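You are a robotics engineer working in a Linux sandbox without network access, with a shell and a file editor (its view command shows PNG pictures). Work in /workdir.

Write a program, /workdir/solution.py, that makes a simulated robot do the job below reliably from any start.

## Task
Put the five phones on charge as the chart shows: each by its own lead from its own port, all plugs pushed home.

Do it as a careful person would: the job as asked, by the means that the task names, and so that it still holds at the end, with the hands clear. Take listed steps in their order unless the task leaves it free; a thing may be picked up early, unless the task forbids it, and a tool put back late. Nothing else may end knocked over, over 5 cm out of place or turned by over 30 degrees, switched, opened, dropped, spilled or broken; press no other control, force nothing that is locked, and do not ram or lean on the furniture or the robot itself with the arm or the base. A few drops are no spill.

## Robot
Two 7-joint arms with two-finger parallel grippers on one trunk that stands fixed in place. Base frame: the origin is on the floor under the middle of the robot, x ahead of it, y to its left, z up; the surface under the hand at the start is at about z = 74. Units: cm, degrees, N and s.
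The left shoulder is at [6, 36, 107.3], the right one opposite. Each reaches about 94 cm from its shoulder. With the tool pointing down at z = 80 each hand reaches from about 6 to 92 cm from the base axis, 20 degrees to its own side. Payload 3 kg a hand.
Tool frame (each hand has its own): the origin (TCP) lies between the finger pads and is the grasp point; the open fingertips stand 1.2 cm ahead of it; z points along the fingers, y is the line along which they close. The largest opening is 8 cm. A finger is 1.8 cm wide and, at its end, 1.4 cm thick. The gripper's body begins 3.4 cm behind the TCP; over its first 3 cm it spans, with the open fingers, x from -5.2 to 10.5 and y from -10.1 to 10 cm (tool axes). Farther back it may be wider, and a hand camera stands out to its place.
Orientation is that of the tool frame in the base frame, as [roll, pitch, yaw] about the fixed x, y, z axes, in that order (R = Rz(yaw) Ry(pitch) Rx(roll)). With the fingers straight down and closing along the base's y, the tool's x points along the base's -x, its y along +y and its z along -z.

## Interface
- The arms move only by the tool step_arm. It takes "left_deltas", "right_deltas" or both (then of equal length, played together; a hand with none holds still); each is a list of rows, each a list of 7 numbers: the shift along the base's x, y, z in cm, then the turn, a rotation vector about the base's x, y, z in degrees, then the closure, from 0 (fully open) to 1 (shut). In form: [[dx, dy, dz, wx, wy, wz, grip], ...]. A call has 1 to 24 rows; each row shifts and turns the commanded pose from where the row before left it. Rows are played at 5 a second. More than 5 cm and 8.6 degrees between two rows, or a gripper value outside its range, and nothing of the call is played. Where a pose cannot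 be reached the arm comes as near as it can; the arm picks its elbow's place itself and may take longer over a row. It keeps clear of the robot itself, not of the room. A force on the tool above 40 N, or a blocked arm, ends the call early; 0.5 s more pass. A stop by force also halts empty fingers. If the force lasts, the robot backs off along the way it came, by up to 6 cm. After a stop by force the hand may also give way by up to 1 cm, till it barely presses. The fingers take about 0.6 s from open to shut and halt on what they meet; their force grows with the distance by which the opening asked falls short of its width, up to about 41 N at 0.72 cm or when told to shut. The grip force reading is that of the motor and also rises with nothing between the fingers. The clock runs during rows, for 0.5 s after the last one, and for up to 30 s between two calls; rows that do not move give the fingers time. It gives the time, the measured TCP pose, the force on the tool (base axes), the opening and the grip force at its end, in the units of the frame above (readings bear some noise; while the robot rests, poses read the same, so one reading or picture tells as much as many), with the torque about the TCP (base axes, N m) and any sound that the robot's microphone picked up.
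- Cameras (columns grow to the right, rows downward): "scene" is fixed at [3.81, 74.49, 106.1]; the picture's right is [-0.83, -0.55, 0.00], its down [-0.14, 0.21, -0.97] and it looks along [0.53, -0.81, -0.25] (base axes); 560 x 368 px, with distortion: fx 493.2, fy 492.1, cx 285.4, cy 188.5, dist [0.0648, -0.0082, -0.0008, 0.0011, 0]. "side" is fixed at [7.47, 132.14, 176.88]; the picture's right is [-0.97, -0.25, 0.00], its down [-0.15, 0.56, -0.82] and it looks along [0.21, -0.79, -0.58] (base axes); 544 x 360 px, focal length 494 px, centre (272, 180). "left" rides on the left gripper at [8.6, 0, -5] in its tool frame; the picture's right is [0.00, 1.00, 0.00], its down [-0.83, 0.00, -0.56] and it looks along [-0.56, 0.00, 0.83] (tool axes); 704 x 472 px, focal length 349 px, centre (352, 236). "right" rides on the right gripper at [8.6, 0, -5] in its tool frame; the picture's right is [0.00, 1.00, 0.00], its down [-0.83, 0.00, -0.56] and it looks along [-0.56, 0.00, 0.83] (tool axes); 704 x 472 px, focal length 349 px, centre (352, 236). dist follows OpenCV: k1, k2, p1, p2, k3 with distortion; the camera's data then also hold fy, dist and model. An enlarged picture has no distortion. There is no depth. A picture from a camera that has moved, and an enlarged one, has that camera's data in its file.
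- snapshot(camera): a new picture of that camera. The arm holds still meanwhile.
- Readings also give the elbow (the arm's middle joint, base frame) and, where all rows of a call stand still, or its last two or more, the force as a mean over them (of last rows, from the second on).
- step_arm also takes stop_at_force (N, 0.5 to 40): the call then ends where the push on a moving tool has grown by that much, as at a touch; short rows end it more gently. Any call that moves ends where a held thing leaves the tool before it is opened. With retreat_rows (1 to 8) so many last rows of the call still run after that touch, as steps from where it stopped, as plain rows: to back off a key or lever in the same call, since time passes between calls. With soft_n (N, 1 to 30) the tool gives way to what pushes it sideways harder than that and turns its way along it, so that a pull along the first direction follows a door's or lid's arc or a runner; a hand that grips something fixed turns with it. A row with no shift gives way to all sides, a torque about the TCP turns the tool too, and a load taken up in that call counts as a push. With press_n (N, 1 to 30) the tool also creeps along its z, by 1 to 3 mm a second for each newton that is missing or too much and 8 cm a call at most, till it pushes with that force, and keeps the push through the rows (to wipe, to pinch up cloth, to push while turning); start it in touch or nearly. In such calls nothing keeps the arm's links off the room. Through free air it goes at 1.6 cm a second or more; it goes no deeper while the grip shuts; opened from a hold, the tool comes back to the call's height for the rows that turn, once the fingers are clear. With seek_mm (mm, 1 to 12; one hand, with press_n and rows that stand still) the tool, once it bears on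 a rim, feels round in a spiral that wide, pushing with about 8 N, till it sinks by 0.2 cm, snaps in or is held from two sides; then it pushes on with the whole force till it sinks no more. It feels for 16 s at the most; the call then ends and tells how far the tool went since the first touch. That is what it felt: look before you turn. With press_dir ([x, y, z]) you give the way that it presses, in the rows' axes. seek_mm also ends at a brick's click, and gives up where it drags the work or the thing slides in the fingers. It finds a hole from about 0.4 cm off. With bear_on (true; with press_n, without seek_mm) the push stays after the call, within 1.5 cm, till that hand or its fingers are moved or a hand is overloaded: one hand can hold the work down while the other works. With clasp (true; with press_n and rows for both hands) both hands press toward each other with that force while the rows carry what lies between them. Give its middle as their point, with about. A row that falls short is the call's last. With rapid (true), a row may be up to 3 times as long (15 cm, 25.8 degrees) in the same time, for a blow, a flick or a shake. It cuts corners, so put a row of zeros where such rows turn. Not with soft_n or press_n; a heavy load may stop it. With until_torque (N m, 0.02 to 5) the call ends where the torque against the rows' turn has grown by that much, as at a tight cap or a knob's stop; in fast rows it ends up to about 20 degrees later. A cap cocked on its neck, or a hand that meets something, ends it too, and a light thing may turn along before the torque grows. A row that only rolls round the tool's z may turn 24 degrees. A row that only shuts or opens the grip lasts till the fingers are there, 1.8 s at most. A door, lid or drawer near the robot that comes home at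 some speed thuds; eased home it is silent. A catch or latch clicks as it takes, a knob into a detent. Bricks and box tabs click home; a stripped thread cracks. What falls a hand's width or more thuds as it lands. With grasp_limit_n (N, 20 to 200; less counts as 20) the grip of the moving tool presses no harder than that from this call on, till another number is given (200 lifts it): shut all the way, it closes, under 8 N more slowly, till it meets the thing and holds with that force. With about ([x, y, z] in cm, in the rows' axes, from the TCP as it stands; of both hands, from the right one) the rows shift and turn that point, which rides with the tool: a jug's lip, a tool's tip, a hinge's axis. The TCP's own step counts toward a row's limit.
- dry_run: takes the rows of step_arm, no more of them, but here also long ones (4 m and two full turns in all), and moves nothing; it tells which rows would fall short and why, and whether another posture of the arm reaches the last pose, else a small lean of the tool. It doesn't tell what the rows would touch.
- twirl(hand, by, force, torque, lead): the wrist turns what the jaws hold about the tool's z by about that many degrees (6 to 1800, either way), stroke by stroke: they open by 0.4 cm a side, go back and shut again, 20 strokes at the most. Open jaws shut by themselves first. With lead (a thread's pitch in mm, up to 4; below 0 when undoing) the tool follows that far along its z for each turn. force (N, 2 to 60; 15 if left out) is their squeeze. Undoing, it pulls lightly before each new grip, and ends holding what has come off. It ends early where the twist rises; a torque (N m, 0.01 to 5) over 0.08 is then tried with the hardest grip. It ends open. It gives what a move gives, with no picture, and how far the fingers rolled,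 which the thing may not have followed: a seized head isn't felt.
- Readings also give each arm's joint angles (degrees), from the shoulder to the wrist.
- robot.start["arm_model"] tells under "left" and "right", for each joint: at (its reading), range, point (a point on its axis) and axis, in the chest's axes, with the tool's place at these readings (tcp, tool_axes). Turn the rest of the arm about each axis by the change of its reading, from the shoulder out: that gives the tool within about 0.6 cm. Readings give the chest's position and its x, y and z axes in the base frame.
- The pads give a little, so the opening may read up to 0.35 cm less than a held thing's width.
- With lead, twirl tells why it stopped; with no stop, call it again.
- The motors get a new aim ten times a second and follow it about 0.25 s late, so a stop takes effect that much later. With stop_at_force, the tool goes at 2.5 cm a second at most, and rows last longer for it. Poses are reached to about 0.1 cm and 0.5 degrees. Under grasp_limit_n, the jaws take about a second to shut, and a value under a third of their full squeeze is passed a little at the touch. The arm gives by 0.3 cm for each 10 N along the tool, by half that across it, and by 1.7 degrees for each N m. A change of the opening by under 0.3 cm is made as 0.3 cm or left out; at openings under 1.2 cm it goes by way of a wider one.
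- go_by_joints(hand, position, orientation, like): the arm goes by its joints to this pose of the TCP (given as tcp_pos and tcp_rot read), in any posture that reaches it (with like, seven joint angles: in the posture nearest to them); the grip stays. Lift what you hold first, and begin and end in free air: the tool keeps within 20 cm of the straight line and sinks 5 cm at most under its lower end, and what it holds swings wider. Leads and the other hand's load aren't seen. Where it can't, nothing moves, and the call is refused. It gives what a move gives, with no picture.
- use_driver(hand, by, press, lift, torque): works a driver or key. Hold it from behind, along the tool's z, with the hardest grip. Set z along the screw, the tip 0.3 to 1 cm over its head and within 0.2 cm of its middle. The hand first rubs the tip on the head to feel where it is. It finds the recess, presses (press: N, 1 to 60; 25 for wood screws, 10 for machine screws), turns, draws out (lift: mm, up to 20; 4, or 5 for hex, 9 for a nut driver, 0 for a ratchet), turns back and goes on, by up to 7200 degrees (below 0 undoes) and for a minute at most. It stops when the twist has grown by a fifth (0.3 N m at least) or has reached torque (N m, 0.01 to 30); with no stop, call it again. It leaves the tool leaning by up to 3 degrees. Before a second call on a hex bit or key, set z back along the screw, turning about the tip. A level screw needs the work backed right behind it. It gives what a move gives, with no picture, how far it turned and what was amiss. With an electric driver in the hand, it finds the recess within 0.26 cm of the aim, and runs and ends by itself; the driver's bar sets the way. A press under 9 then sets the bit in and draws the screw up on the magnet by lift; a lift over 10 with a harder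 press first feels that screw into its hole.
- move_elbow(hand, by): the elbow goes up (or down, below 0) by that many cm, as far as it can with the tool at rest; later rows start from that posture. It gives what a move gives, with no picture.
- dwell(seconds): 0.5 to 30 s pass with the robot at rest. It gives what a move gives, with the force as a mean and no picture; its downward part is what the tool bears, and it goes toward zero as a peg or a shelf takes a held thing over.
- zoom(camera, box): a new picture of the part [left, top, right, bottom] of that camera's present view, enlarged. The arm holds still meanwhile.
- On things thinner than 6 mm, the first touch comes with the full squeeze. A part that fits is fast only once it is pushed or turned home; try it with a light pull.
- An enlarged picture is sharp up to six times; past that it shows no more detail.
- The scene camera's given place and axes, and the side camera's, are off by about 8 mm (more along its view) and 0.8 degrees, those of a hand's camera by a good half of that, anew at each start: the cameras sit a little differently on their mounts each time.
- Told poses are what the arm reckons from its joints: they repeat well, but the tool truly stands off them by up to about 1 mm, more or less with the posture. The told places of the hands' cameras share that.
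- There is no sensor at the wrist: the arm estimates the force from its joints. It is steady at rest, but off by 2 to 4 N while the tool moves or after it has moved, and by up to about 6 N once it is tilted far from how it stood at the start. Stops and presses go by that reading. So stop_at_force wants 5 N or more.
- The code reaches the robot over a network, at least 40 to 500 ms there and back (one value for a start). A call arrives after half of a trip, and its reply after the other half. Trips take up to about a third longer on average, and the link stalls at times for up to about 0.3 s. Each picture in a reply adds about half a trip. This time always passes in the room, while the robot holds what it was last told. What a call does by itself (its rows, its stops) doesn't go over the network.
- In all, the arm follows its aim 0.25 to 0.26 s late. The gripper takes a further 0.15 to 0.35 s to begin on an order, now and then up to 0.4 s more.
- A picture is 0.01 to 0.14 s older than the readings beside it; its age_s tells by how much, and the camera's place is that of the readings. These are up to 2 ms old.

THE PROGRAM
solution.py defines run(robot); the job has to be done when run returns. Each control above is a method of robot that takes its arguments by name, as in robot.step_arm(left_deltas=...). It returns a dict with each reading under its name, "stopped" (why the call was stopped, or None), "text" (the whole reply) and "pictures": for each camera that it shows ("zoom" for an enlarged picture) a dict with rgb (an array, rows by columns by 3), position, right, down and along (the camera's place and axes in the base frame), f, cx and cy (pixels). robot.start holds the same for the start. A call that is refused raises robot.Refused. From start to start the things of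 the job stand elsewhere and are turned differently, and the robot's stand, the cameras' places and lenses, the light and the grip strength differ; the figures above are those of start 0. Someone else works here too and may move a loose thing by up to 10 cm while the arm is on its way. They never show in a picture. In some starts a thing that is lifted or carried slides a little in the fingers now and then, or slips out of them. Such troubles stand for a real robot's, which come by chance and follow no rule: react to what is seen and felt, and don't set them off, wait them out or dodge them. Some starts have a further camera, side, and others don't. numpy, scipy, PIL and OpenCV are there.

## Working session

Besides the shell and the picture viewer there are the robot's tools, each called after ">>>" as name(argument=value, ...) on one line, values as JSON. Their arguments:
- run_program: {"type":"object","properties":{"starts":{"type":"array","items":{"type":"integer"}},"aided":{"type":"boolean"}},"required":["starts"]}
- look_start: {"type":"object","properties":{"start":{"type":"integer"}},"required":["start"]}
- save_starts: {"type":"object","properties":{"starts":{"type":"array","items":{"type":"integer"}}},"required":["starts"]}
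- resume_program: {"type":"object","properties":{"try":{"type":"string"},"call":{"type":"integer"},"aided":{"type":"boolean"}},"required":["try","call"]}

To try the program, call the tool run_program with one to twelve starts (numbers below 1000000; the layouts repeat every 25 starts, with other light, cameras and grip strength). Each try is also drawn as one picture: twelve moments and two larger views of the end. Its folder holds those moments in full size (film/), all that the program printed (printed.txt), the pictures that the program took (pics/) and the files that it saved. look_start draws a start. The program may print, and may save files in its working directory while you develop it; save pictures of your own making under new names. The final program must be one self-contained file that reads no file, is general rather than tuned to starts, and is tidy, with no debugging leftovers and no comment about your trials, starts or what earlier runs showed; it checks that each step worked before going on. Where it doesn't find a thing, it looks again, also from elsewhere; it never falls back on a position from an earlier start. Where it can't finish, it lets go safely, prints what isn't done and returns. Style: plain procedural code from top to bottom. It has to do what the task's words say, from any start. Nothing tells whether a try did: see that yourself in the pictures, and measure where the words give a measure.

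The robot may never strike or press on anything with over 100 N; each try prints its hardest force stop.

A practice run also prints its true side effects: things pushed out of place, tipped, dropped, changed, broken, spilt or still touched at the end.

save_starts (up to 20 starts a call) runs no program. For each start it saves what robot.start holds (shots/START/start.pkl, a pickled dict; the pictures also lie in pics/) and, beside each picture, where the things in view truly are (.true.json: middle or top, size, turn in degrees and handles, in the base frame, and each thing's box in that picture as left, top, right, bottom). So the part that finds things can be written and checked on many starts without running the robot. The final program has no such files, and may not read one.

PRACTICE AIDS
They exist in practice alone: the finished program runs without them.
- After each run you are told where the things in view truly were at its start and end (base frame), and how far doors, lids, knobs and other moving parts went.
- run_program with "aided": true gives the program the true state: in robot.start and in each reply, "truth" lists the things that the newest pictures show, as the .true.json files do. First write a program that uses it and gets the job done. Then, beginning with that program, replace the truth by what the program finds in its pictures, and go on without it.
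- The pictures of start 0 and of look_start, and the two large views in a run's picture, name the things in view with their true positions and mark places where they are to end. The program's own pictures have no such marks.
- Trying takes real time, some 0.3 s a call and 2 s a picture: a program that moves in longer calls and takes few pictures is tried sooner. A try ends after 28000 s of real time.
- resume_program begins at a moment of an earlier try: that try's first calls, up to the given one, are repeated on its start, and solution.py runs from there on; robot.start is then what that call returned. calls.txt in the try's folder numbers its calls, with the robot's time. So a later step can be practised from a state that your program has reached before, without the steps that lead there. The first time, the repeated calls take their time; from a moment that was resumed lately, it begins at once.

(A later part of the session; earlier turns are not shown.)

```bash
cd /workdir && wc -l src/*.py && cat src/a_head.py src/b_motion.py
```

```text
  137 src/a_head.py
  117 src/b_motion.py
  170 src/c_fixed.py
  131 src/d_leads.py
   73 src/d_plug_in_hand.py
  146 src/e_survey.py
  520 src/f_handle.py
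  188 src/g_run.py
 1482 total
"""Puts five phones on charge as the chart shows. Units: cm, degrees, N; base frame."""
from collections import Counter
from types import SimpleNamespace

import cv2
import numpy as np
from scipy.ndimage import distance_transform_edt, median_filter
from scipy.optimize import linear_sum_assignment
from scipy.spatial.transform import Rotation

HANDS = ("left", "right")
SIDE = {"left": 1, "right": -1}
UP = np.array([0.0, 0.0, 1.0])

# The robot's hand, in its tool frame.
CAMERA_AT = np.array([8.6, 0.0, -5.05])
CAMERA_AXES = np.array([[0.0, 1.0, 0.0], [-0.8276, 0.0, -0.5613], [-0.5613, 0.0, 0.8276]])
SIGHT_LINE, USUAL_DROP = np.array([-0.8, 0.0, 1.0, 0.0, 0.0, 0.0]), -0.14
AXES = ("right", "down", "along")
TIP = 1.2
FULL_OPENING = 8.0
FINGER = ((0.0, 1.43), (1.8, 1.6), (2.5, 2.1), (3.5, 2.6), (4.6, 2.6))
SHOULDER, NEAREST, FARTHEST = (6.0, 36.0), 30.0, 78.0
PAD_DEPTH, PAD_EDGE_DEPTH, PAD_EDGE_DROP = 10.12, 9.6, 3.18

# The things of the job.
TABLE = 74.0
SOCKET_Z = TABLE + 3.2
PHONE_TOP = TABLE + 3.9
CHARGER_TOP = TABLE + 5.4
PORT_PITCH = 3.6
CABLE = 0.38
BODY, BEVEL, CORNER = 2.4, 0.08, 0.26
SLEEVE, SLEEVE_RADIUS = 0.9, 0.235
PLUG_SCORE = 1.7
PLUGS = {"flat": dict(width=1.6, height=0.9, nose=0.9, held=1.485, hole=(1.34, 0.58), rim=0.06, border=0.0),
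         "oval": dict(width=1.3, height=0.8, nose=0.7, held=1.19, hole=(0.98, 0.40), rim=0.06, border=0.37)}

# The way of working.
GRIP_BACK = 0.2
OVER_CABLES = TABLE + TIP + CABLE + 0.04
CARRY_Z = TABLE + 6.8
HOOK_PITCHES = (22.0, 24.0)
PINCH_OPENING, LIGHT_PINCH = 1.4, 0.18
TRIES, PRESSES, FAULTS = 16, 2, 5
SNUG, PROUD = 0.06, 0.14
HELD_BOX, SEAT_BOX = (-0.42, 0.11, 0.42, 0.67), (-0.25, -0.51, 0.25, -0.17)
PROBES = ((0, 0.02), (0, 0.17), (0, -0.13), (0.12, 0.02), (-0.12, 0.02), (0, 0.32), (0, -0.28))

# Colours as (lightness, red against green, blue against yellow), in log ratios to the table top.
LEAD_TONES = {"blue": (0.04, -0.26, 0.60), "pink": (0.18, 0.28, 0.11), "white": (0.38, -0.04, 0.12),
              "orange": (-0.23, 0.55, -0.95), "green": (-0.09, -0.58, 0.23)}
PHONE_TONES = {"red": (-0.7, 0.99, -0.53), "teal": (-0.55, -0.95, 0.59), "yellow": (-0.35, 0.14, -1.31),
               "purple": (-0.55, 0.30, 0.67), "grey": (-0.13, -0.06, 0.17)}


# ---------------------------------------------------------------- geometry

def heading(yaw):
    return np.array([np.cos(np.radians(yaw)), np.sin(np.radians(yaw)), 0.0])


def bearing(vector):
    return float(np.degrees(np.arctan2(vector[1], vector[0])))


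def wrap(angle):
    return (angle + 180.0) % 360.0 - 180.0


def turned(yaw=0.0, pitch=0.0, roll=0.0):
    """Rotation of a thing whose x points along yaw and rises by pitch."""
    return Rotation.from_euler("xyz", [roll, -pitch, yaw], degrees=True)


def hand_turn(yaw=0.0, pitch=0.0, roll=0.0):
    """Tool rotation with the fingers down and the camera looking along yaw, turned as in turned()."""
    return turned(yaw, pitch, roll) * Rotation.from_euler("xyz", [180, 0, 180], degrees=True)


def pose_at(place, yaw=0.0, pitch=0.0, roll=0.0):
    """A pose, of a hand or of a plug: [x, y, z, yaw, pitch, roll]."""
    return np.array([*place, yaw, pitch, roll], float)


def raised(pose, z):
    return np.array([pose[0], pose[1], z, *pose[3:]])


def camera_over(place, pitch=-34.0):
    """Hand pose that puts its camera at place; by default the camera looks straight down."""
    return pose_at(np.asarray(place, float) - hand_turn(0.0, pitch).apply(CAMERA_AT), 0.0, pitch)


def project(pic, points):
    offset = np.asarray(points, float) - pic["position"]
    depth = np.maximum(offset @ pic["along"], 1e-3)
    return np.stack([pic["cx"] + pic["f"] * (offset @ pic["right"]) / depth,
                     pic["cy"] + pic["f"] * (offset @ pic["down"]) / depth], -1)


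def sample(image, pixels):
    """Image values at the given [column, row] places; nan outside the picture."""
    flat = np.asarray(pixels, np.float32).reshape(-1, 2)
    rows = np.zeros((-(-len(flat) // 1024) * 1024, 2), np.float32)
    rows[:len(flat)] = flat
    values = cv2.remap(image.astype(np.float32), rows.reshape(-1, 1024, 2), None, cv2.INTER_LINEAR,
                       borderMode=cv2.BORDER_CONSTANT, borderValue=(np.nan,) * 4)
    return values.reshape(len(rows), -1)[:len(flat)].reshape(np.shape(pixels)[:-1] + image.shape[2:])


def grid_points(xs, ys, z):
    x, y = np.meshgrid(xs, ys, indexing="ij")
    return np.dstack([x, y, np.full_like(x, z)])


def tones(rgb, table_rgb):
    ratio = np.log((np.asarray(rgb, np.float32) + 4) / (np.asarray(table_rgb, np.float32) + 4))
    red, green, blue = ratio[..., 0], ratio[..., 1], ratio[..., 2]
    return np.stack([(red + green + blue) / 3, red - green, blue - (red + green) / 2], -1)


def ramp(value, low, high):
    return np.clip((value - low) / (high - low), 0.0, 1.0)


def hue_share(tone, wanted, spread=22.0):
    """How much of the wanted colour a pixel holds: 0 for the table or another hue, 1 for all of it."""
    strength = np.hypot(tone[..., 1], tone[..., 2]) / np.hypot(wanted[1], wanted[2])
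    off = wrap(np.degrees(np.arctan2(tone[..., 2], tone[..., 1]) - np.arctan2(wanted[2], wanted[1])))
    return np.nan_to_num(np.minimum(strength, 1.0) * ramp(np.abs(off), spread + 6, spread - 6))


def table_colour(pic, near, far):
    """Colour of the table top between two values of x, below the camera."""
    strip = grid_points(np.linspace(near, far, 30), pic["position"][1] + np.linspace(-14, 14, 60), TABLE)
    return np.nanmedian(sample(pic["rgb"], project(pic, strip)).reshape(-1, 3), axis=0)


# ---------------------------------------------------------------- moving and looking

def tool_pose(place, turn):
    roll, drop, yaw = (turn * hand_turn().inv()).as_euler("xyz", degrees=True)
    return pose_at(place, yaw, -drop, roll)


def hand_pose(job, hand):
    return tool_pose(job.reading[hand + "_tcp_pos"],
                     Rotation.from_euler("xyz", job.reading[hand + "_tcp_rot"], degrees=True))


def from_shoulder(hand, points):
    return np.asarray(points)[..., :2] - [SHOULDER[0], SHOULDER[1] * SIDE[hand]]


def kept_in_reach(hand, poses, nearest=NEAREST, farthest=FARTHEST):
    """The poses, shifted where need be into the ring round the shoulder in which the arm works at ease."""
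    poses, offset = np.array(poses), from_shoulder(hand, poses)
    distance = np.linalg.norm(offset, axis=-1, keepdims=True)
    poses[..., :2] += offset * (np.clip(distance, nearest, farthest) / distance - 1)
    return poses


def rows_through(job, hand, goals, pace):
    """Rows that take a hand through the goal poses, at most pace cm each."""
    rows, start = [], hand_pose(job, hand)
    for goal in goals:
        ends = np.linalg.norm(from_shoulder(hand, [start, goal]), axis=1)
        for count in range(1, 1000):
            way = kept_in_reach(hand, np.linspace(start, goal, count + 1), min(*ends, NEAREST), max(*ends, FARTHEST))
            steps = np.diff(way, axis=0)
            if np.linalg.norm(steps[:, :3], axis=1).max() <= pace and np.abs(steps[0, 3:]).sum() <= 8.4:
                break
        for a, b in zip(way, way[1:]):
            turn = (hand_turn(*b[3:]) * hand_turn(*a[3:]).inv()).as_rotvec(degrees=True)
            rows.append([float(value) for value in (*(b[:3] - a[:3]), *turn, job.closure[hand])])
        start = goal
    return rows


def still_row(job, hand):
    return [0.0] * 6 + [float(job.closure[hand])]


def play(job, rows, **options):
    """Plays the hands' rows together; True unless a call was stopped."""
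    count = max(map(len, rows.values()))
    rows = {hand: own + [still_row(job, hand)] * (count - len(own)) for hand, own in rows.items()}
    for first in range(0, count, 24):
        job.reading = job.robot.step_arm(**{hand + "_deltas": own[first:first + 24] for hand, own in rows.items()},
                                         **options)
        if job.reading["stopped"]:
            return False
    return True


def stands_at(job, hand, pose):
    miss = hand_pose(job, hand) - pose
    return np.linalg.norm(miss[:3]) < 0.5 and np.abs(miss[3:]).max() < 3.0


def move(job, hand, *goals, pace=4.5, **options):
    """Moves a hand through the goal poses; True if it stands at the last one."""
    return play(job, {hand: rows_through(job, hand, goals, pace)}, **options) and stands_at(job, hand, goals[-1])


def swing(job, hand, pose):
    """Takes a hand through free air to pose, with its elbow upright and so off the walls; True if it got there."""
    toward = bearing(from_shoulder(hand, pose))
    upright = [-SIDE[hand] * toward, 0.0, 0.0, 130.0, 0.0, 50.0, SIDE[hand] * float(pose[3] - toward)]
    try:
        job.reading = job.robot.go_by_joints(hand=hand, position=pose[:3].tolist(), like=upright,
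                                             orientation=hand_turn(*pose[3:]).as_euler("xyz", degrees=True).tolist())
    except job.robot.Refused:
        return move(job, hand, pose)
    return stands_at(job, hand, pose)


def shift(job, hand, way, pace, **options):
    """Shifts a hand in a straight line from where it stands; True unless the call was stopped."""
    return move(job, hand, hand_pose(job, hand) + np.r_[way, 0, 0, 0], pace=pace, **options)


def set_opening(job, hand, opening):
    """Opens or shuts the fingers where they are; gives the opening that they come to."""
    job.closure[hand] = 1.0 - opening / FULL_OPENING
    play(job, {hand: [still_row(job, hand)]})
    return job.reading[hand + "_gripper_width"]


def enlarged(job, hand, box):
    """A part of a hand camera's view, given in focal lengths from its centre."""
    f, cx, cy = (job.lens[hand][key] for key in ("f", "cx", "cy"))
    pixels = [int(centre + f * side) for centre, side in zip((cx, cy, cx, cy), box)]
    return job.robot.zoom(camera=hand, box=pixels)["pictures"]["zoom"]


def picture(job, hand, box=None):
    """A picture of a hand's camera, whole or enlarged, with its mount error taken out."""
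    pic = enlarged(job, hand, box) if box else job.robot.snapshot(camera=hand)["pictures"][hand]
    turn = Rotation.from_matrix(np.array([pic[axis] for axis in AXES]).T @ CAMERA_AXES)
    pose = tool_pose(pic["position"] - turn.apply(CAMERA_AT), turn)
    return corrected(dict(pic, table=job.table[hand], pose=pose), job.mount[hand])


def corrected(pic, error):
    right, down, along = (np.asarray(pic[axis], float) for axis in AXES)
    return dict(pic, position=pic["position"] + error[0] * right + error[1] * down + error[2] * along,
                right=right + error[3] * down, down=down - error[3] * right, along=along)


def pad_pictures(job, hand):
    """Enlarged pictures of a hand's two open pads."""
    return [enlarged(job, hand, (middle - 0.31, 0.18, middle + 0.31, 0.6)) for middle in (-0.42, 0.42)]
```

```bash
cd /workdir && cat src/c_fixed.py src/d_leads.py
```

```text
# ---------------------------------------------------------------- cameras, phones, charger and chart

def pad_corner(pic, inward):
    """Slopes of the rays to a finger pad's innermost point and to the edge at its tip, or None."""
    light = cv2.GaussianBlur(pic["rgb"].astype(np.float32).max(2), (0, 0), 1.5)
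    dark, bright = np.percentile(light, [8, 70])
    pad = cv2.morphologyEx((light < dark + 0.4 * (bright - dark)).astype(np.uint8), cv2.MORPH_OPEN,
                           np.ones((15, 15), np.uint8))
    count, labels, stats, _ = cv2.connectedComponentsWithStats(pad)
    if count < 2:
        return None
    pad = labels == 1 + np.argmax(stats[1:, cv2.CC_STAT_AREA])
    top = np.argmax(pad.any(1))
    columns = np.nonzero(pad[top:top + int(0.13 * pic["f"])].any(0))[0]
    inner = columns.max() if inward > 0 else columns.min()
    span = (inner - inward * np.linspace(0.05, 0.09, 20) * pic["f"]).astype(int)
    if top < 3 or not 3 < inner < pad.shape[1] - 4 or span.min() < 0 or span.max() >= pad.shape[1]:
        return None
    edge = np.median(np.argmax(pad[:, span], axis=0))
    return (inner - pic["cx"]) / pic["f"], (edge - pic["cy"]) / pic["f"]


def mount_error(first, second):
    """Where a hand camera truly sits (right, down, along, roll), from pictures of its two open pads."""
    a, b = pad_corner(first, 1), pad_corner(second, -1)
    if a is None or b is None:
        return None
    depth = FULL_OPENING / (b[0] - a[0])
    along = PAD_DEPTH - depth
    error = np.array([-depth * (a[0] + b[0]) / 2, PAD_EDGE_DROP - (PAD_EDGE_DEPTH - along) * (a[1] + b[1]) / 2,
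                      along, (a[1] - b[1]) / (b[0] - a[0] + 0.14)])
    error[0] += error[3] * 3.9
    return error if (np.abs(error) < [1.4, 1.4, 2.6, 0.035]).all() else None


def case_template(step):
    """Weights that answer to the near end of a phone's case seen from above; anchored at its socket."""
    x, y = np.meshgrid(np.arange(-1.0, 6.0, step), np.arange(-4.4, 4.41, step), indexing="ij")
    ahead, aside = 1.0 - x, np.abs(y) - 2.5
    outside = np.hypot(np.maximum(ahead, 0), np.maximum(aside, 0)) + np.minimum(np.maximum(ahead, aside), 0) - 1.0
    parts = []
    for part in (x < 0.9, (x > 1.5) & (y > 0), (x > 1.5) & (y < 0)):
        ring = part & (outside < 0.0) & (outside > -0.4)
        flank = part & (((outside > 0.25) & (outside < 0.7)) | ((outside < -0.65) & (outside > -1.1)))
        parts.append((ring / ring.sum() - flank / flank.sum()).astype(np.float32))
    return parts, (int(round(4.4 / step)), int(round(1.0 / step)))


def find_phones(pics):
    """Rough socket place of each phone that the pictures from above show, by its case's colour."""
    step = 0.1
    xs, ys = np.arange(35.0, 92.0, step), np.arange(-70.0, 70.0, step)
    parts, anchor = case_template(step)
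    found = {}
    for pic in pics:
        tone = tones(sample(pic["rgb"], project(pic, grid_points(xs, ys, PHONE_TOP - 0.1))), pic["table"])
        for name, wanted in PHONE_TONES.items():
            if name == "grey":
                neutral = ramp(np.hypot(tone[..., 1] - wanted[1], tone[..., 2] - wanted[2]), 0.2, 0.08)
                share = np.nan_to_num(neutral * ramp(tone[..., 0], -0.8, -0.25))
            else:
                share = ramp(hue_share(tone, wanted, 16.0), 0.35, 0.8)
            answers = np.array([cv2.filter2D(share.astype(np.float32), -1, part, anchor=anchor) for part in parts])
            score = (answers.min(0) + answers.mean(0)) / 2
            i, j = np.unravel_index(score.argmax(), score.shape)
            if score[i, j] > max(0.25, found.get(name, (0.0,))[0]):
                found[name] = (float(score[i, j]), np.array([xs[i], ys[j], SOCKET_Z]))
    return {name: place for name, (_, place) in found.items()}


def find_ports(pic, front, middle):
    """Rough places of the charger's five ports, from left to right, in a picture of its face; or None."""
    step = 0.05
    xs, ys = front + np.arange(-5.0, 5.0, step), middle + np.arange(-14.0, 14.0, step)
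    light = np.log(pic["rgb"].astype(np.float32).mean(2) + 4)
    level = {rise: np.nan_to_num(sample(light, project(pic, grid_points(xs, ys, SOCKET_Z + rise))))
             for rise in (-0.9, -0.5, -0.15, 0.15, 0.5)}
    inside = cv2.dilate(cv2.blur(np.maximum(level[-0.15], level[0.15]), (5, 1)), np.ones((1, 15), np.uint8))
    beside = cv2.blur((level[-0.15] + level[0.15]) / 2, (5, 1))
    around = [cv2.blur(level[rise], (21, 1)) for rise in (-0.9, -0.5, 0.5)]
    darker = np.min(around + [np.roll(beside, 19, 1), np.roll(beside, -19, 1)], axis=0) - inside
    darker = np.clip(darker, -0.1, 0.3)
    best = (0.05, None)
    for yaw in np.arange(-12.0, 12.1, 1.0):
        offsets = np.outer(PORT_PITCH * np.arange(2, -3, -1), heading(yaw + 90))
        score = np.mean([np.roll(darker, -np.round(o[:2] / step).astype(int), (0, 1)) for o in offsets], axis=0)
        score = cv2.GaussianBlur(score, (0, 0), 1.5)
        i, j = np.unravel_index(score.argmax(), score.shape)
        if score[i, j] > best[0]:
            best = (score[i, j], np.array([xs[i], ys[j], SOCKET_Z]) + offsets)
    return best[1]


def sight_socket(pic, place, kind, search):
    """Point of a socket's face, close to place, at which the picture shows its hole, and how clear that is."""
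    step = 0.01
    size = PLUGS[kind]
    half = np.array(size["hole"]) / 2
    across, upward = (np.arange(-reach, reach, step) for reach in half + size["rim"] + search + 0.05)
    points = place + across[:, None] * heading(90) + upward[:, None, None] * UP
    face = cv2.GaussianBlur(np.log(sample(pic["rgb"], project(pic, points)) + 12), (0, 0), 1.2)
    edges = []
    for axis, window in ((1, (1, int(1.5 * half[1] / step))), (0, (int(1.5 * half[0] / step), 1))):
        slope = cv2.blur(np.nan_to_num(np.gradient(face, axis=axis)), window)
        edges.append(np.sqrt(np.linalg.norm(slope, axis=2) + 1e-4))
    sides = []
    for axis, edge, reach in ((1, edges[0], half[0]), (0, edges[1], half[1])):
        for sign in (-1, 1):
            sides.append(sum(np.roll(edge, sign * int(round(r / step)), axis) for r in (reach, reach + size["rim"])))
    score = np.mean(sides, axis=0) + 0.5 * np.min(sides, axis=0)
    inner = np.ix_(np.abs(upward) <= search, np.abs(across) <= search)
    score = cv2.GaussianBlur(score, (0, 0), 1.0)[inner]
    i, j = np.unravel_index(score.argmax(), score.shape)
    return points[inner][i, j], float(score[i, j] / np.median(score))


def at_height(pic, point, z):
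    """The point of the camera's ray through point that lies at height z."""
    ray = point - pic["position"]
    return pic["position"] + ray * (z - pic["position"][2]) / ray[2]


def port_boxes(tone):
    """The chart's five dark port labels, top row first, as (middle, half of the long side) in pixels."""
    light = cv2.GaussianBlur(tone[..., 0], (0, 0), 0.8)
    paper = cv2.morphologyEx(light, cv2.MORPH_CLOSE, np.ones((45, 45), np.uint8))
    dark = (light < paper - 0.6) & (np.hypot(tone[..., 1], tone[..., 2]) < 0.45)
    boxes = []
    for outline in cv2.findContours(dark.astype(np.uint8), cv2.RETR_LIST, cv2.CHAIN_APPROX_SIMPLE)[0]:
        middle, (a, b), angle = cv2.minAreaRect(outline)
        if a < b:
            a, b, angle = b, a, angle + 90
        axis = heading(angle)[:2] * np.sign(heading(angle)[0])
        if 40 < a < 160 and 1.8 < a / max(b, 1) < 3.6 and axis[0] > 0.9 and cv2.contourArea(outline) > 0.8 * a * b:
            boxes.append((np.array(middle), axis * a / 2))
    for middle, half in boxes:
        column = [box for box in boxes if abs(box[0][0] - middle[0]) < 1.2 * half[0]
                  and abs(box[0][1] - middle[1]) < 3.2 * half[0]]
        column.sort(key=lambda box: -box[0][1])
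        if len(column) == 4:
            last, half = 2 * column[3][0] - column[2][0], column[3][1]
            even = np.ptp(np.diff([box[0][1] for box in column])) < 0.3 * half[0]
            if even and np.mean(sample(dark, last + np.outer(np.linspace(-0.9, 0.9, 40), half)) > 0.5) > 0.4:
                column.append((last, half))
        if len(column) == 5:
            return column
    return None


def read_chart(pic):
    """(lead, phone) for ports 1 to 5, from the colours drawn in each row of the chart; or None."""
    tone = tones(pic["rgb"], pic["table"])
    boxes = port_boxes(tone)
    if boxes is None:
        return None
    columns = []
    for palette, plain, start, end in ((LEAD_TONES, "white", 1.1, 4.0), (PHONE_TONES, "grey", 4.5, 6.5)):
        names = list(palette)
        shares = np.zeros((5, 5))
        for row, (middle, half) in enumerate(boxes):
            along, across = np.meshgrid(np.linspace(start, end, 90), np.linspace(-0.4, 0.4, 25))
            band = sample(tone, middle - along[..., None] * half + across[..., None] * [-half[1], half[0]])
            shares[row] = [0.0 if name == plain else np.mean(hue_share(band, palette[name]) > 0.55) for name in names]
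        rows, chosen = linear_sum_assignment(-shares)
        if np.sort(shares[rows, chosen])[1] < 0.04:
            return None
        columns.append([names[k] for k in chosen])
    return list(zip(*columns))


# ---------------------------------------------------------------- leads on the table

def fixture_boxes(job):
    """The phones, their racks and the charger, as (lowest corner, highest corner)."""
    boxes = []
    for x, y, _ in job.phones.values():
        boxes.append(([x, y - 3.5, SOCKET_Z - 0.7], [x + 15, y + 3.5, PHONE_TOP]))
        boxes.append(([x + 1.4, y - 4.6, TABLE], [x + 15, y + 4.6, PHONE_TOP]))
    low, high = job.ports.min(0), job.ports.max(0)
    boxes.append(([low[0], low[1] - 2.6, TABLE], [high[0] + 12, high[1] + 2.6, CHARGER_TOP]))
    boxes.append(([low[0] + 1, low[1] - 6, TABLE], [high[0] + 12, high[1] + 6, TABLE + 0.6]))
    return np.array(boxes)


def seated_box(job, end, tail):
    """The room that a plug takes up in its socket, with so many cm behind its body."""
    size = PLUGS[end[1]]
    half = np.array([0.0, size["width"], size["height"]]) / 2
    return np.array([job.sockets[end] - half - [BODY + tail, 0, 0], job.sockets[end] + half])


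def hidden_by(pic, boxes):
    """Mask of the pixels that show the hand's own fingers or one of the boxes."""
    hidden = np.zeros(pic["rgb"].shape[:2], np.uint8)
    fingertip = project(pic, pic["pose"][:3] + hand_turn(*pic["pose"][3:]).apply([0.95, 0, TIP]))
    hidden[max(int(fingertip[1] - 0.05 * pic["f"]), 0):] = 1
    for low, high in boxes:
        corners = np.array(np.meshgrid(*zip(low - 0.25, high + 0.25))).reshape(3, -1).T
        corners = np.clip(project(pic, corners), -1e4, 1e4).astype(np.int32)
        cv2.fillConvexPoly(hidden, cv2.convexHull(corners), 1)
    return hidden


def lead_shares(tone):
    shares = {lead: hue_share(tone, wanted) for lead, wanted in LEAD_TONES.items() if lead != "white"}
    tint = np.hypot(tone[..., 1] - LEAD_TONES["white"][1], tone[..., 2] - LEAD_TONES["white"][2])
    shares["white"] = np.nan_to_num(ramp(tone[..., 0], 0.04, 0.24) * ramp(tint, 0.24, 0.16))
    return shares


def table_edge(pic, front):
    """x of the table's near edge, from a picture taken above it."""
    xs = front + np.arange(-36.0, -15.0, 0.1)
    strip = sample(pic["rgb"], project(pic, grid_points(xs, pic["position"][1] + np.arange(-16.0, 16.0, 0.2), TABLE)))
    tone = median_filter(np.median(np.nan_to_num(tones(strip, pic["table"])), axis=1), (31, 1)) * [0.4, 1, 1]
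    jump = np.linalg.norm(tone[6:] - tone[:-6], axis=1)
    steps = np.nonzero(jump > max(0.1, 0.4 * jump.max()))[0]
    return float(xs[steps.max()] + 0.1 if len(steps) else xs[0])


def top_view(job, pics, low, high, step, height=0.6):
    """Map of a part of the table: for each lead, how much of its colour each cell shows."""
    xs, ys = np.arange(low[0], high[0], step), np.arange(low[1], high[1], step)
    points = grid_points(xs, ys, TABLE + height)
    boxes = list(fixture_boxes(job)) + [seated_box(job, end, 0.3) for end in job.seated]
    tone = np.full(points.shape, np.nan, np.float32)
    nearest = np.full(points.shape[:2], np.inf)
    for pic in pics:
        pixels = project(pic, points)
        seen = (sample(hidden_by(pic, boxes), pixels) < 0.01) & (points[..., 0] > job.edge + 0.3)
        if seen.sum() < 100:
            continue
        rgb = sample(cv2.GaussianBlur(pic["rgb"].astype(np.float32), (0, 0), pic["f"] / 700), pixels)
        closest = distance_transform_edt(~seen, return_distances=False, return_indices=True)
        coarse = cv2.resize(rgb[tuple(closest)], None, fx=step / 0.3, fy=step / 0.3, interpolation=cv2.INTER_AREA)
        table = cv2.medianBlur(np.pad(coarse, ((11, 11), (11, 11), (0, 0)), "reflect").astype(np.uint8), 23)
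        table = cv2.resize(cv2.blur(table.astype(np.float32), (3, 3))[11:-11, 11:-11], seen.shape[::-1])
        aside = np.where(seen, np.abs(points[..., 1] - pic["position"][1]), np.inf)
        tone[aside < nearest] = tones(rgb, table + 0.5)[aside < nearest]
        nearest = np.minimum(nearest, aside)
    return SimpleNamespace(points=points, step=step, shares=lead_shares(tone), seen=np.isfinite(nearest))


def read_map(view, layer, points):
    cells = (np.asarray(points)[..., :2] - view.points[0, 0, :2]) / view.step
    return np.nan_to_num(sample(layer, cells[..., ::-1]))


def laid_out(place, yaw, along, across):
    """Grid of points about place, with rows along the heading yaw and columns across it."""
    return place + np.asarray(along)[:, None, None] * heading(yaw) + np.asarray(across)[:, None] * heading(yaw + 90)


def plug_template(width, step):
    """Weights for a plug seen from above: its body and tail count for it, a cable past its nose against."""
    fine = step / 4
    along, across = np.meshgrid(np.arange(-3.2, 3.2, fine) + fine / 2, np.arange(-1.0, 1.0, fine) + fine / 2,
                                indexing="ij")
    half = np.select([along > 2.2, along > BODY / 2, along > -BODY / 2, along > -2.1], [0.22, 0, width / 2, 0.28], 0.15)
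    weights = ((np.abs(across) < half) * np.where(along > 2.2, -1, 1)).astype(np.float32)
    return cv2.resize(weights, None, fx=0.25, fy=0.25, interpolation=cv2.INTER_AREA) * step ** 2


def fit_plug(view, lead, near):
    """The plug outline that best matches the lead's colour about a point."""
    own = view.shares[lead]
    covered = np.max([share for name, share in view.shares.items() if name != lead], axis=0)
    value = np.where(view.seen, 2 * own - 1 + 0.8 * (1 - own) * ramp(covered, 0.4, 0.8), 0.0)
    along, across = np.arange(-4.4, 4.4, view.step), np.arange(-1.8, 1.8, view.step)
    best = SimpleNamespace(score=-np.inf, yaw=0.0)
    for turns, widths in ((np.arange(0, 360, 10), (0.85, 1.3, 1.6)), (np.arange(-8, 9), np.arange(0.8, 1.81, 0.1))):
        templates = [plug_template(width, view.step) for width in widths]
        for yaw in best.yaw + turns:
            points = laid_out(near, yaw, along, across)
            patch = read_map(view, value, points)
            for width, template in zip(widths, templates):
                _, score, _, (j, i) = cv2.minMaxLoc(cv2.matchTemplate(patch, template, cv2.TM_CCORR))
                if score > best.score:
                    place = (points[i, j] + points[i + template.shape[0] - 1, j + template.shape[1] - 1]) / 2
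                    best = SimpleNamespace(lead=lead, score=score, place=place, yaw=wrap(yaw), width=width)
    return best


def find_plugs(view):
    """The loose plugs in a map, the clearest first."""
    plugs = []
    for lead, share in view.shares.items():
        thick = cv2.GaussianBlur(share.astype(np.float32), (0, 0), 0.45 / view.step)
        own = []
        for _ in range(5):
            peak = view.points[np.unravel_index(thick.argmax(), thick.shape)]
            if thick.max() < 0.48:
                break
            plug = fit_plug(view, lead, peak)
            thick[np.linalg.norm(view.points - peak, axis=2) < 2.0] = 0
            if plug.score > PLUG_SCORE and all(np.linalg.norm(plug.place - other.place) > 2.0 for other in own):
                own.append(plug)
        plugs += own
    return sorted(plugs, key=lambda plug: -plug.score)
```

```bash
cd /workdir && cat src/d_plug_in_hand.py src/e_survey.py src/g_run.py
```

```text
# ---------------------------------------------------------------- a plug in the fingers

def ring(x, width, height, corner, count):
    """Points evenly round a rounded rectangle across a plug's axis, and the outline's direction at each."""
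    angle = np.radians(np.arange(0.5, 361.0))
    outline = np.stack([np.sign(wave) * (side / 2 - corner) + corner * wave
                        for wave, side in ((np.cos(angle), width), (np.sin(angle), height))])
    length = np.r_[0, np.cumsum(np.linalg.norm(np.diff(outline), axis=0))]
    marks = np.linspace(0, length[-1], count, endpoint=False)
    points, further = (np.stack([np.full(count, x)] + [np.interp(marks + on, length, part) for part in outline], 1)
                       for on in (0, 0.01))
    return points, (further - points) / 0.01


def plug_edges(kind, roll):
    """The edges of a plug that show from behind and above, as (weight, points, directions) about its middle."""
    width, height, rear = PLUGS[kind]["width"], PLUGS[kind]["height"], -BODY / 2
    parts = ((1.5, ring(rear + BEVEL, width, height, CORNER, 48), (-0.3, 2)),
             (1.0, ring(rear + BEVEL, width, height, CORNER, 48), (-2, -0.3)),
             (1.0, ring(rear, width - 2 * BEVEL, height - 2 * BEVEL, CORNER - BEVEL, 48), (-2, 0.1)),
             (1.5, ring(-rear - BEVEL, width, height, CORNER, 48), (-2, -0.5)),
             (0.7, ring(rear - SLEEVE, 2 * SLEEVE_RADIUS, 2 * SLEEVE_RADIUS, SLEEVE_RADIUS, 20), (-2, 0.1)))
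    edges = []
    for weight, outline, (least, most) in parts:
        points, directions = (turned(roll=roll).apply(part) for part in outline)
        shown = (least < directions[:, 1]) & (directions[:, 1] < most)
        shown &= (directions[:, 1] < 0.1) | (np.abs(points[:, 1]) > 0.4)
        edges.append((weight, points[shown], directions[shown]))
    return edges


def edge_strength(pic, tensor, points, directions, middles):
    """How strong the picture's edges are along the given ones, for each of the plug's supposed middles."""
    along = project(pic, middles.mean(0) + points + 0.01 * directions) - project(pic, middles.mean(0) + points)
    u, v = (along / np.linalg.norm(along, axis=1)[:, None]).T
    seen = np.nan_to_num(sample(tensor, project(pic, middles[:, None] + points)))
    return np.maximum(seen[..., 0] * v * v - 2 * seen[..., 1] * u * v + seen[..., 2] * u * u, 0) ** 0.25


def fit_held_plug(first, pic, kind, guess=(GRIP_BACK, 0, -0.75), rolls=range(-45, 46, 15)):
    """Pose of a held plug relative to the hand, from the edges that two of its pictures have in common. Its distance
    from the camera shows only weakly, so places as far off as guess are preferred."""
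    back, place = turned(*pic["pose"][3:]).inv(), pic["pose"][:3]
    pic = dict(pic, position=back.apply(pic["position"] - place), **{axis: back.apply(pic[axis]) for axis in AXES})
    (down, right), (down_too, right_too) = (
        np.gradient(cv2.GaussianBlur(np.log(one["rgb"] + np.float32(12)), (0, 0), 1.0), axis=(0, 1))
        for one in (first, pic))
    sharp = np.stack([right * right_too, (right * down_too + down * right_too) / 2, down * down_too], -1).sum(2)
    across = np.maximum((cv2.blur(down, (41, 1)) * cv2.blur(down_too, (41, 1))).sum(2), 0) ** 0.25
    best = pose_at(guess)
    ray = (best[:3] - pic["position"]) / np.linalg.norm(best[:3] - pic["position"])
    axes = np.array([ray, np.cross(ray, heading(90)), heading(90)])
    stages = ((2.0, (0.3, 0.04, 0.07), (4, 22, 1), np.arange(-22, 23, 2), rolls),
              (0.8, (0.1, 0.02, 0.03), (4, 5, 3), np.arange(-3, 4), (-5, 0, 5)),
              (0.3, (0.04, 0.01, 0.01), (4, 3, 3), np.arange(-1, 1.1, 0.5), (0,)))
    for blur, steps, counts, pitches, turns in stages:
        tensor, most = cv2.GaussianBlur(sharp, (0, 0), blur), -np.inf
        shifts = np.meshgrid(*(step * np.arange(-count, count + 1) for step, count in zip(steps, counts)))
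        middles, pitches = best[:3] + np.reshape(shifts, (3, -1)).T @ axes, best[4] + pitches
        for roll in best[5] + np.array(turns):
            edges = plug_edges(kind, roll)
            back_line = np.outer(np.arange(-0.8, 0.95, 0.05), heading(0)) + UP * PLUGS[kind]["height"] / 2
            for pitch in pitches:
                turn = turned(0, pitch)
                score = sum(weight * edge_strength(pic, tensor, turn.apply(points), turn.apply(ways), middles).mean(1)
                            for weight, points, ways in edges)
                score -= np.nan_to_num(sample(across, project(pic, middles[:, None] + turn.apply(back_line)))).max(1)
                score *= 1 - 0.4 * ((middles - guess) @ ray) ** 2
                if score.max() > most:
                    most, best = score.max(), pose_at(middles[score.argmax()], 0, pitch, roll)
    return best


# ---------------------------------------------------------------- getting to know the bench

def overview_poses(job):
    """Poses from which the two hand cameras see the table in front of the phones between them."""
    return {hand: camera_over([job.front - 15, job.middle + 22 * SIDE[hand], TABLE + 36], -25.0) for hand in HANDS}


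def park(job, hand):
    """Takes a hand up and aside, so that the other one has the whole table."""
    swing(job, hand, pose_at([50.0, SIDE[hand] * max(32.0, SIDE[hand] * job.middle + 30), TABLE + 52]))


def look_from(job, poses):
    """Takes the hands to their poses, the lower one first; gives their pictures from there."""
    for hand in sorted(poses, key=lambda hand: hand_pose(job, hand)[2]):
        swing(job, hand, poses[hand])
    return [picture(job, hand) for hand in poses]


def note_phones(job, found):
    job.phones.update(found)
    places = np.array(list(job.phones.values()))
    job.front = float(np.median(places[:, 0]))
    job.middle = float(places[:, 1].min() + places[:, 1].max()) / 2


def first_look(job):
    """Finds the phones roughly, from wherever the bench stands; True if all were seen."""
    for x, y, pitch in ((50, 0, 0), (50, 0, -14), (54, 8, 0), (54, -8, 0), (50, 8, -14), (50, -8, -14)):
        poses = {hand: pose_at([x, y + 21 * SIDE[hand] - 2, TABLE + 31], 0, pitch) for hand in HANDS}
        pics = look_from(job, poses)
        for hand, pic in zip(HANDS, pics):
            job.table[hand] = pic["table"] = table_colour(pic, 44, 50)
        found = find_phones(pics)
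        if found:
            note_phones(job, found)
        if len(job.phones) == len(PHONE_TONES):
            return True
    return False


def calibrate_cameras(job):
    for shift in (0, -3, 2):
        for hand in [hand for hand in HANDS if not job.mount[hand].any()]:
            swing(job, hand, camera_over([job.front - 20 + shift, job.middle + (22 + shift) * SIDE[hand], TABLE + 28]))
            error = mount_error(*pad_pictures(job, hand))
            if error is not None:
                job.mount[hand] = error


def sight(pic, place, kind, search):
    """A socket's place made exact from a picture of its face; None if its hole isn't clear."""
    for _ in range(2):
        point, clarity = sight_socket(pic, place, kind, search)
        place = at_height(pic, point, SOCKET_Z)
    return place if clarity > 1.4 else None


def survey_phones(job):
    """Finds the phones' sockets from above and then from the front; True if all were seen."""
    pics = look_from(job, overview_poses(job))
    for hand, pic in zip(HANDS, pics):
        job.table[hand] = pic["table"] = table_colour(pic, job.front - 24, job.front - 6)
    job.edge = max(table_edge(pic, job.front) for pic in pics)
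    job.resting = find_phones(pics)
    note_phones(job, job.resting)
    wanted = set(job.phones)
    for back, aside in ((5, 0), (7, 3), (7, -3)):
        groups = {hand: [name for name in wanted if (job.phones[name][1] - job.middle) * SIDE[hand] > 0]
                  for hand in HANDS}
        poses = {hand: pose_at([job.front - back, np.mean([job.phones[name][1] for name in names]) + aside,
                                TABLE + 11], 0, 20) for hand, names in groups.items() if names}
        for hand, pic in zip(poses, look_from(job, poses)):
            for name in groups[hand]:
                place = sight(pic, job.phones[name], "oval", 0.7)
                if place is not None:
                    note_phones(job, {name: place})
                    wanted.remove(name)
        if not wanted:
            break
    return not wanted


def survey_charger(job):
    """Finds the ports in the widest gap between the phones, and reads the chart behind them."""
    ys = np.sort([place[1] for place in job.phones.values()])
    gap = np.argmax(np.diff(ys))
    middle = (ys[gap] + ys[gap + 1]) / 2
    hand, other = HANDS if middle > 0 else HANDS[::-1]
    move(job, other, raised(hand_pose(job, other), TABLE + 20))
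    park(job, other)
    for back, aside in ((5, 0), (7, 2), (4, -2)):
        pic, = look_from(job, {hand: pose_at([job.front - back, middle + aside, TABLE + 12], 0, 20)})
        rough = find_ports(pic, job.front, middle)
        if rough is not None:
            exact = [sight(pic, place, "flat", 0.4) for place in rough]
            misses = [place - guess for place, guess in zip(exact, rough) if place is not None]
            job.ports = rough + (np.median(misses, axis=0) if len(misses) > 2 else 0)
            break
    for back, z, pitch in ((10, 32, 33), (0, 36, 18), (6, 34, 30), (14, 33, 36), (8, 29, 38)):
        pic, = look_from(job, {hand: camera_over([job.front - back, middle, TABLE + z], pitch)})
        job.chart = read_chart(pic)
        if job.chart:
            break
    return job.ports is not None and job.chart is not None


def survey(job):
    """Finds every socket, and which end of which lead belongs in it; gives what wasn't found, if anything."""
    if not first_look(job):
        return "the five phones"
    calibrate_cameras(job)
    survey_phones(job)
    if not survey_charger(job):
        return "the charger's ports or the chart"
    for port, (lead, phone) in zip(job.ports, job.chart):
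        job.sockets[lead, "flat"], job.sockets[lead, "oval"] = port, job.phones[phone]
    return None


def overview(job):
    """Checks the phones and the seated plugs; gives a map of the table before them, with the loose plugs on it."""
    pics = look_from(job, overview_poses(job))
    shifts = {name: place - job.resting[name] for name, place in find_phones(pics).items() if name in job.resting}
    drawn_out = {name: -x for name, (x, y, _) in shifts.items() if -13 < x < -0.55 and abs(y) < 1.0}
    for end in job.snapped:
        shares = [share for share in (seated_share(job, pic, end) for pic in pics) if share is not None]
        if shares and max(shares) < 0.3:
            job.seated.discard(end)
        elif shares and max(shares) > 0.6:
            job.seated.add(end)
    view = top_view(job, pics, [job.edge, job.middle - 54], [job.front + 3, job.middle + 54], 0.1)
    view.plugs, view.drawn_out = find_plugs(view), drawn_out
    return view


def seated_share(job, pic, end):
    """How much of the lead's colour a picture shows where its plug's body belongs; None if that is out of view."""
    body = laid_out(job.sockets[end] + [-1.4, 0, 0.3], 0, np.linspace(-0.6, 0.6, 7), np.linspace(-0.3, 0.3, 5))
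    table = laid_out(job.sockets[end] * [1, 1, 0] + [-3, 0, TABLE], 0, np.linspace(-3, 0, 15), np.linspace(-5, 5, 40))
    body, table = (sample(pic["rgb"], project(pic, points)).reshape(-1, 3) for points in (body, table))
    if np.isnan(table).any() or np.isnan(body).any():
        return None
    return np.mean(lead_shares(tones(body, np.median(table, axis=0)))[end[0]] > 0.4)


# ---------------------------------------------------------------- checking the seats

def seat_gap(pic, socket, kind):
    """How far a plug's body stands off its socket's face, in a picture taken along that face. The face is found by
    the edges beside the plug: its own, and in a phone that of the screen, a border's width behind it."""
    step, half = 0.01, PLUGS[kind]["width"] / 2
    along, across = np.arange(-4.4, 1.0, step), np.arange(-half - 1.3, half + 1.3, step)
    top = np.nan_to_num(sample(pic["rgb"], project(pic, laid_out(socket + 0.4 * UP, 0, along, across))))
    top = cv2.GaussianBlur(np.log(top + 12), (0, 0), 1.5)
    body, beside = top[:, np.abs(across) < half + 0.4], top[:, np.abs(across) > half + 0.5].mean(1)
    edges = np.linalg.norm(np.gradient(beside, axis=0), axis=1)
    edges += 2 * np.interp(along + PLUGS[kind]["border"], along, edges)
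    face = np.argmax(edges * (np.abs(along + 0.2) < 0.65))
    inside = face - int(0.8 * BODY / step)
    plug = np.median(top[inside:inside + 60, np.abs(across) < 0.4], axis=(0, 1))
    alike = np.linalg.norm(body - plug, axis=2) < np.linalg.norm(body - np.median(beside[:inside], axis=0), axis=2)
    runs = np.cumprod(alike[inside::-1], axis=0).sum(0) * step
    shoulder = np.percentile(runs[runs > 0.2], 42) if (runs > 0.2).any() else np.inf
    return float((face - inside) * step + shoulder - BODY)


def look_at_seats(job):
    """Notes for each seated plug how far it stands out."""
    for end in sorted(job.seated, key=lambda end: job.sockets[end][1]):
        socket = job.sockets[end]
        hand = hands_for(socket)[0]
        pose = pose_at(socket + [0, -3.6 * SIDE[hand], 14.4], -90 * SIDE[hand])
        seen = approach(job, hand, pose, FULL_OPENING)
        job.gaps[end] = seat_gap(picture(job, hand, SEAT_BOX), socket, end[1]) if seen else np.inf


def press_home(job, end):
    """Takes a plug that a tug on its lead has eased out by its sides, and pushes it in again."""
    pose = pose_at(job.sockets[end] + [-BODY / 2 - GRIP_BACK - 0.1, 0, 0.75])
    hand = hands_for(pose)[0]
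    job.pressed[end] += 1
    if (approach(job, hand, raised(pose, TABLE + 9), PLUGS[end[1]]["width"] + 0.6)
            and move(job, hand, pose, pace=0.5, stop_at_force=8)):
        set_opening(job, hand, 0.0)
        if held_kind(job, hand, 0.1):
            push(job, hand, 1.5, 20)
        set_opening(job, hand, PLUGS[end[1]]["width"] + 0.6)
        shift(job, hand, [-0.4, 0, 0], 0.5)
    withdraw(job, hand)


# ---------------------------------------------------------------- the job

def loose_plugs(job, view):
    """The plug on the table that each end which isn't seated yet most likely is."""
    matched = {}
    for lead in LEAD_TONES:
        kinds = [kind for kind in PLUGS if (lead, kind) not in job.seated]
        plugs = [plug for plug in view.plugs if plug.lead == lead][:len(kinds)]
        if plugs:
            side = np.sign(off_charger(job, job.sockets[lead, "oval"]))
            misfit = [[(plug.width - PLUGS[kind]["width"]) ** 2 * (plug.width > 1.05)
                       + 0.04 * ((kind == "oval") != (side * off_charger(job, plug.place) > 0)) for kind in kinds]
                      for plug in plugs]
            for i, j in zip(*linear_sum_assignment(misfit)):
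                matched[lead, kinds[j]] = plugs[i]
    return matched


def stray_point(job, view, lead, plugs):
    """Where a plug that doesn't show will be: where its lead leaves the open table, or else where that is thickest."""
    share = view.shares[lead].astype(np.float32)
    own = cv2.blur(share, (3, 3)) > 0.55
    for end in ((lead, kind) for kind in PLUGS):
        if end in job.seated or end in plugs:
            own &= np.linalg.norm(view.points - (plugs[end].place if end in plugs else job.sockets[end]), axis=2) > 9
    if not own.any():
        return None
    points, thick = view.points[own], cv2.GaussianBlur(share, (0, 0), 0.5 / view.step)[own]
    out = np.max([points[:, 0] - job.front, job.edge - points[:, 0], np.abs(points[:, 1] - job.middle) - 54], axis=0)
    return points[np.argmax(out if out.max() > -3 and thick.max() < 0.5 else thick)]


def able_hands(job, view, end, plugs):
    """The hands that can take an end's plug as it lies, the best first."""
    if end not in plugs or end == job.hemmed_in:
        return []
    socket = pose_at(job.sockets[end])
    holds = {hand: plug_hold(job, view, plugs[end], hand) for hand in hands_for(plugs[end].place, socket)}
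    return sorted((hand for hand in holds if holds[hand]),
                  key=lambda hand: (not holds[hand].forward, not within_reach(job, hand, socket)))


def tucked_in(job, view, end, plugs):
    """Whether an end's plug lies against or under the phones or the charger."""
    if end in plugs:
        return too_close(job, plugs[end])
    near = stray_point(job, view, end[0], plugs)
    return near is not None and near[0] > job.front - 3


def choose_end(job, view, plugs):
    """The end to work on, and whether it may go in yet. Plugs are first drawn out from the phones and the charger,
    and no cable is laid where another plug still lies."""
    waiting = [end for end in job.sockets if end not in job.seated and job.tries[end] < TRIES]
    waiting.sort(key=lambda end: rank(job, end) + 0.4 * max(job.tries[end] - 6, 0))
    first, fresh = waiting[0], [end for end in waiting if job.tries[end] < 5]
    for end in fresh:
        if tucked_in(job, view, end, plugs) and not able_hands(job, view, end, plugs):
            return end, False
    if first[1] == "flat":
        return first, True
    rivals = [end for end in waiting if int(rank(job, end)) == int(rank(job, first))]
    risks = {end: {other: cover_risk(job, end, plugs[other].place)
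                   for other in rivals if other != end and other in plugs} for end in rivals}
    free = [end for end in rivals if 1.0 not in risks[end].values()]
    if free:
        return min(free, key=lambda end: sum(risks[end].values()) + 0.7 * (not able_hands(job, view, end, plugs))), True
    return next(((end, False) for end in fresh if risks[first].get(end) == 1.0), (first, True))


def next_step(job, view):
    """Works on the end whose turn it is: plugs it in, or brings it to where it can be taken."""
    plugs = loose_plugs(job, view)
    end, seat = choose_end(job, view, plugs)
    if end in plugs and not able_hands(job, view, end, plugs):
        for other, plug in plugs.items():
            if (np.linalg.norm(plug.place - plugs[end].place) < 4.5 and job.tries[other] < 8
                    and able_hands(job, view, other, plugs)):
                end, seat = other, False
                break
    hands = able_hands(job, view, end, plugs)
    job.tries[end] += 1
    job.hemmed_in = None
    if hands:
        take_turn(job, view, end, plugs[end], hands[0], seat)
        return
    near = plugs[end].place if end in plugs else stray_point(job, view, end[0], plugs)
    if near is not None:
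        drag_cable(job, view, end, near)


def new_job(robot):
    """What is known about the robot and the bench; a lead's end is named (colour, "flat" or "oval")."""
    job = SimpleNamespace(robot=robot, reading=robot.start, chance=np.random.default_rng(0), lens={}, table={},
                          closure={}, mount={}, phones={}, resting={}, ports=None, chart=None, sockets={},
                          seated=set(), snapped=set(), tries=Counter(), hemmed_in=None, missed=[], pushed_back=0,
                          gaps={}, pressed=Counter(), drops={hand: [USUAL_DROP] for hand in HANDS})
    for hand in HANDS:
        pic = robot.start["pictures"][hand]
        job.lens[hand] = dict(f=pic["f"], cx=pic["cx"], cy=pic["cy"])
        job.closure[hand], job.mount[hand], job.table[hand] = 0.0, np.zeros(4), None
    return job


def work(job):
    """Looks at the table and takes one step, again and again, till every plug is home or has been given up."""
    while True:
        view = overview(job)
        if view.drawn_out and job.pushed_back < TRIES:
            push_phone_back(job, *view.drawn_out.popitem())
        elif any(end not in job.seated and job.tries[end] < TRIES for end in job.sockets):
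            next_step(job, view)
        else:
            look_at_seats(job)
            proud = [end for end in sorted(job.seated) if job.gaps[end] > SNUG and job.pressed[end] < PRESSES]
            if not proud:
                return
            for end in proud:
                press_home(job, end)


def run(robot):
    job = new_job(robot)
    missing = survey(job)
    if missing:
        print(f"Not done: no phone is on charge, because I could not find {missing}.")
        return
    for _ in range(FAULTS):
        try:
            work(job)
            break
        except Exception as fault:
            print(f"A step broke off ({fault!r}), so I let go and look again.")
            for hand in HANDS:
                let_go(job, hand)
    for hand in HANDS:
        park(job, hand)
    for lead, kind in job.sockets:
        if (lead, kind) not in job.seated or job.gaps.get((lead, kind), np.inf) > PROUD:
            print(f"Not done: the {kind} plug of the {lead} lead does not show as home in its socket.")
```

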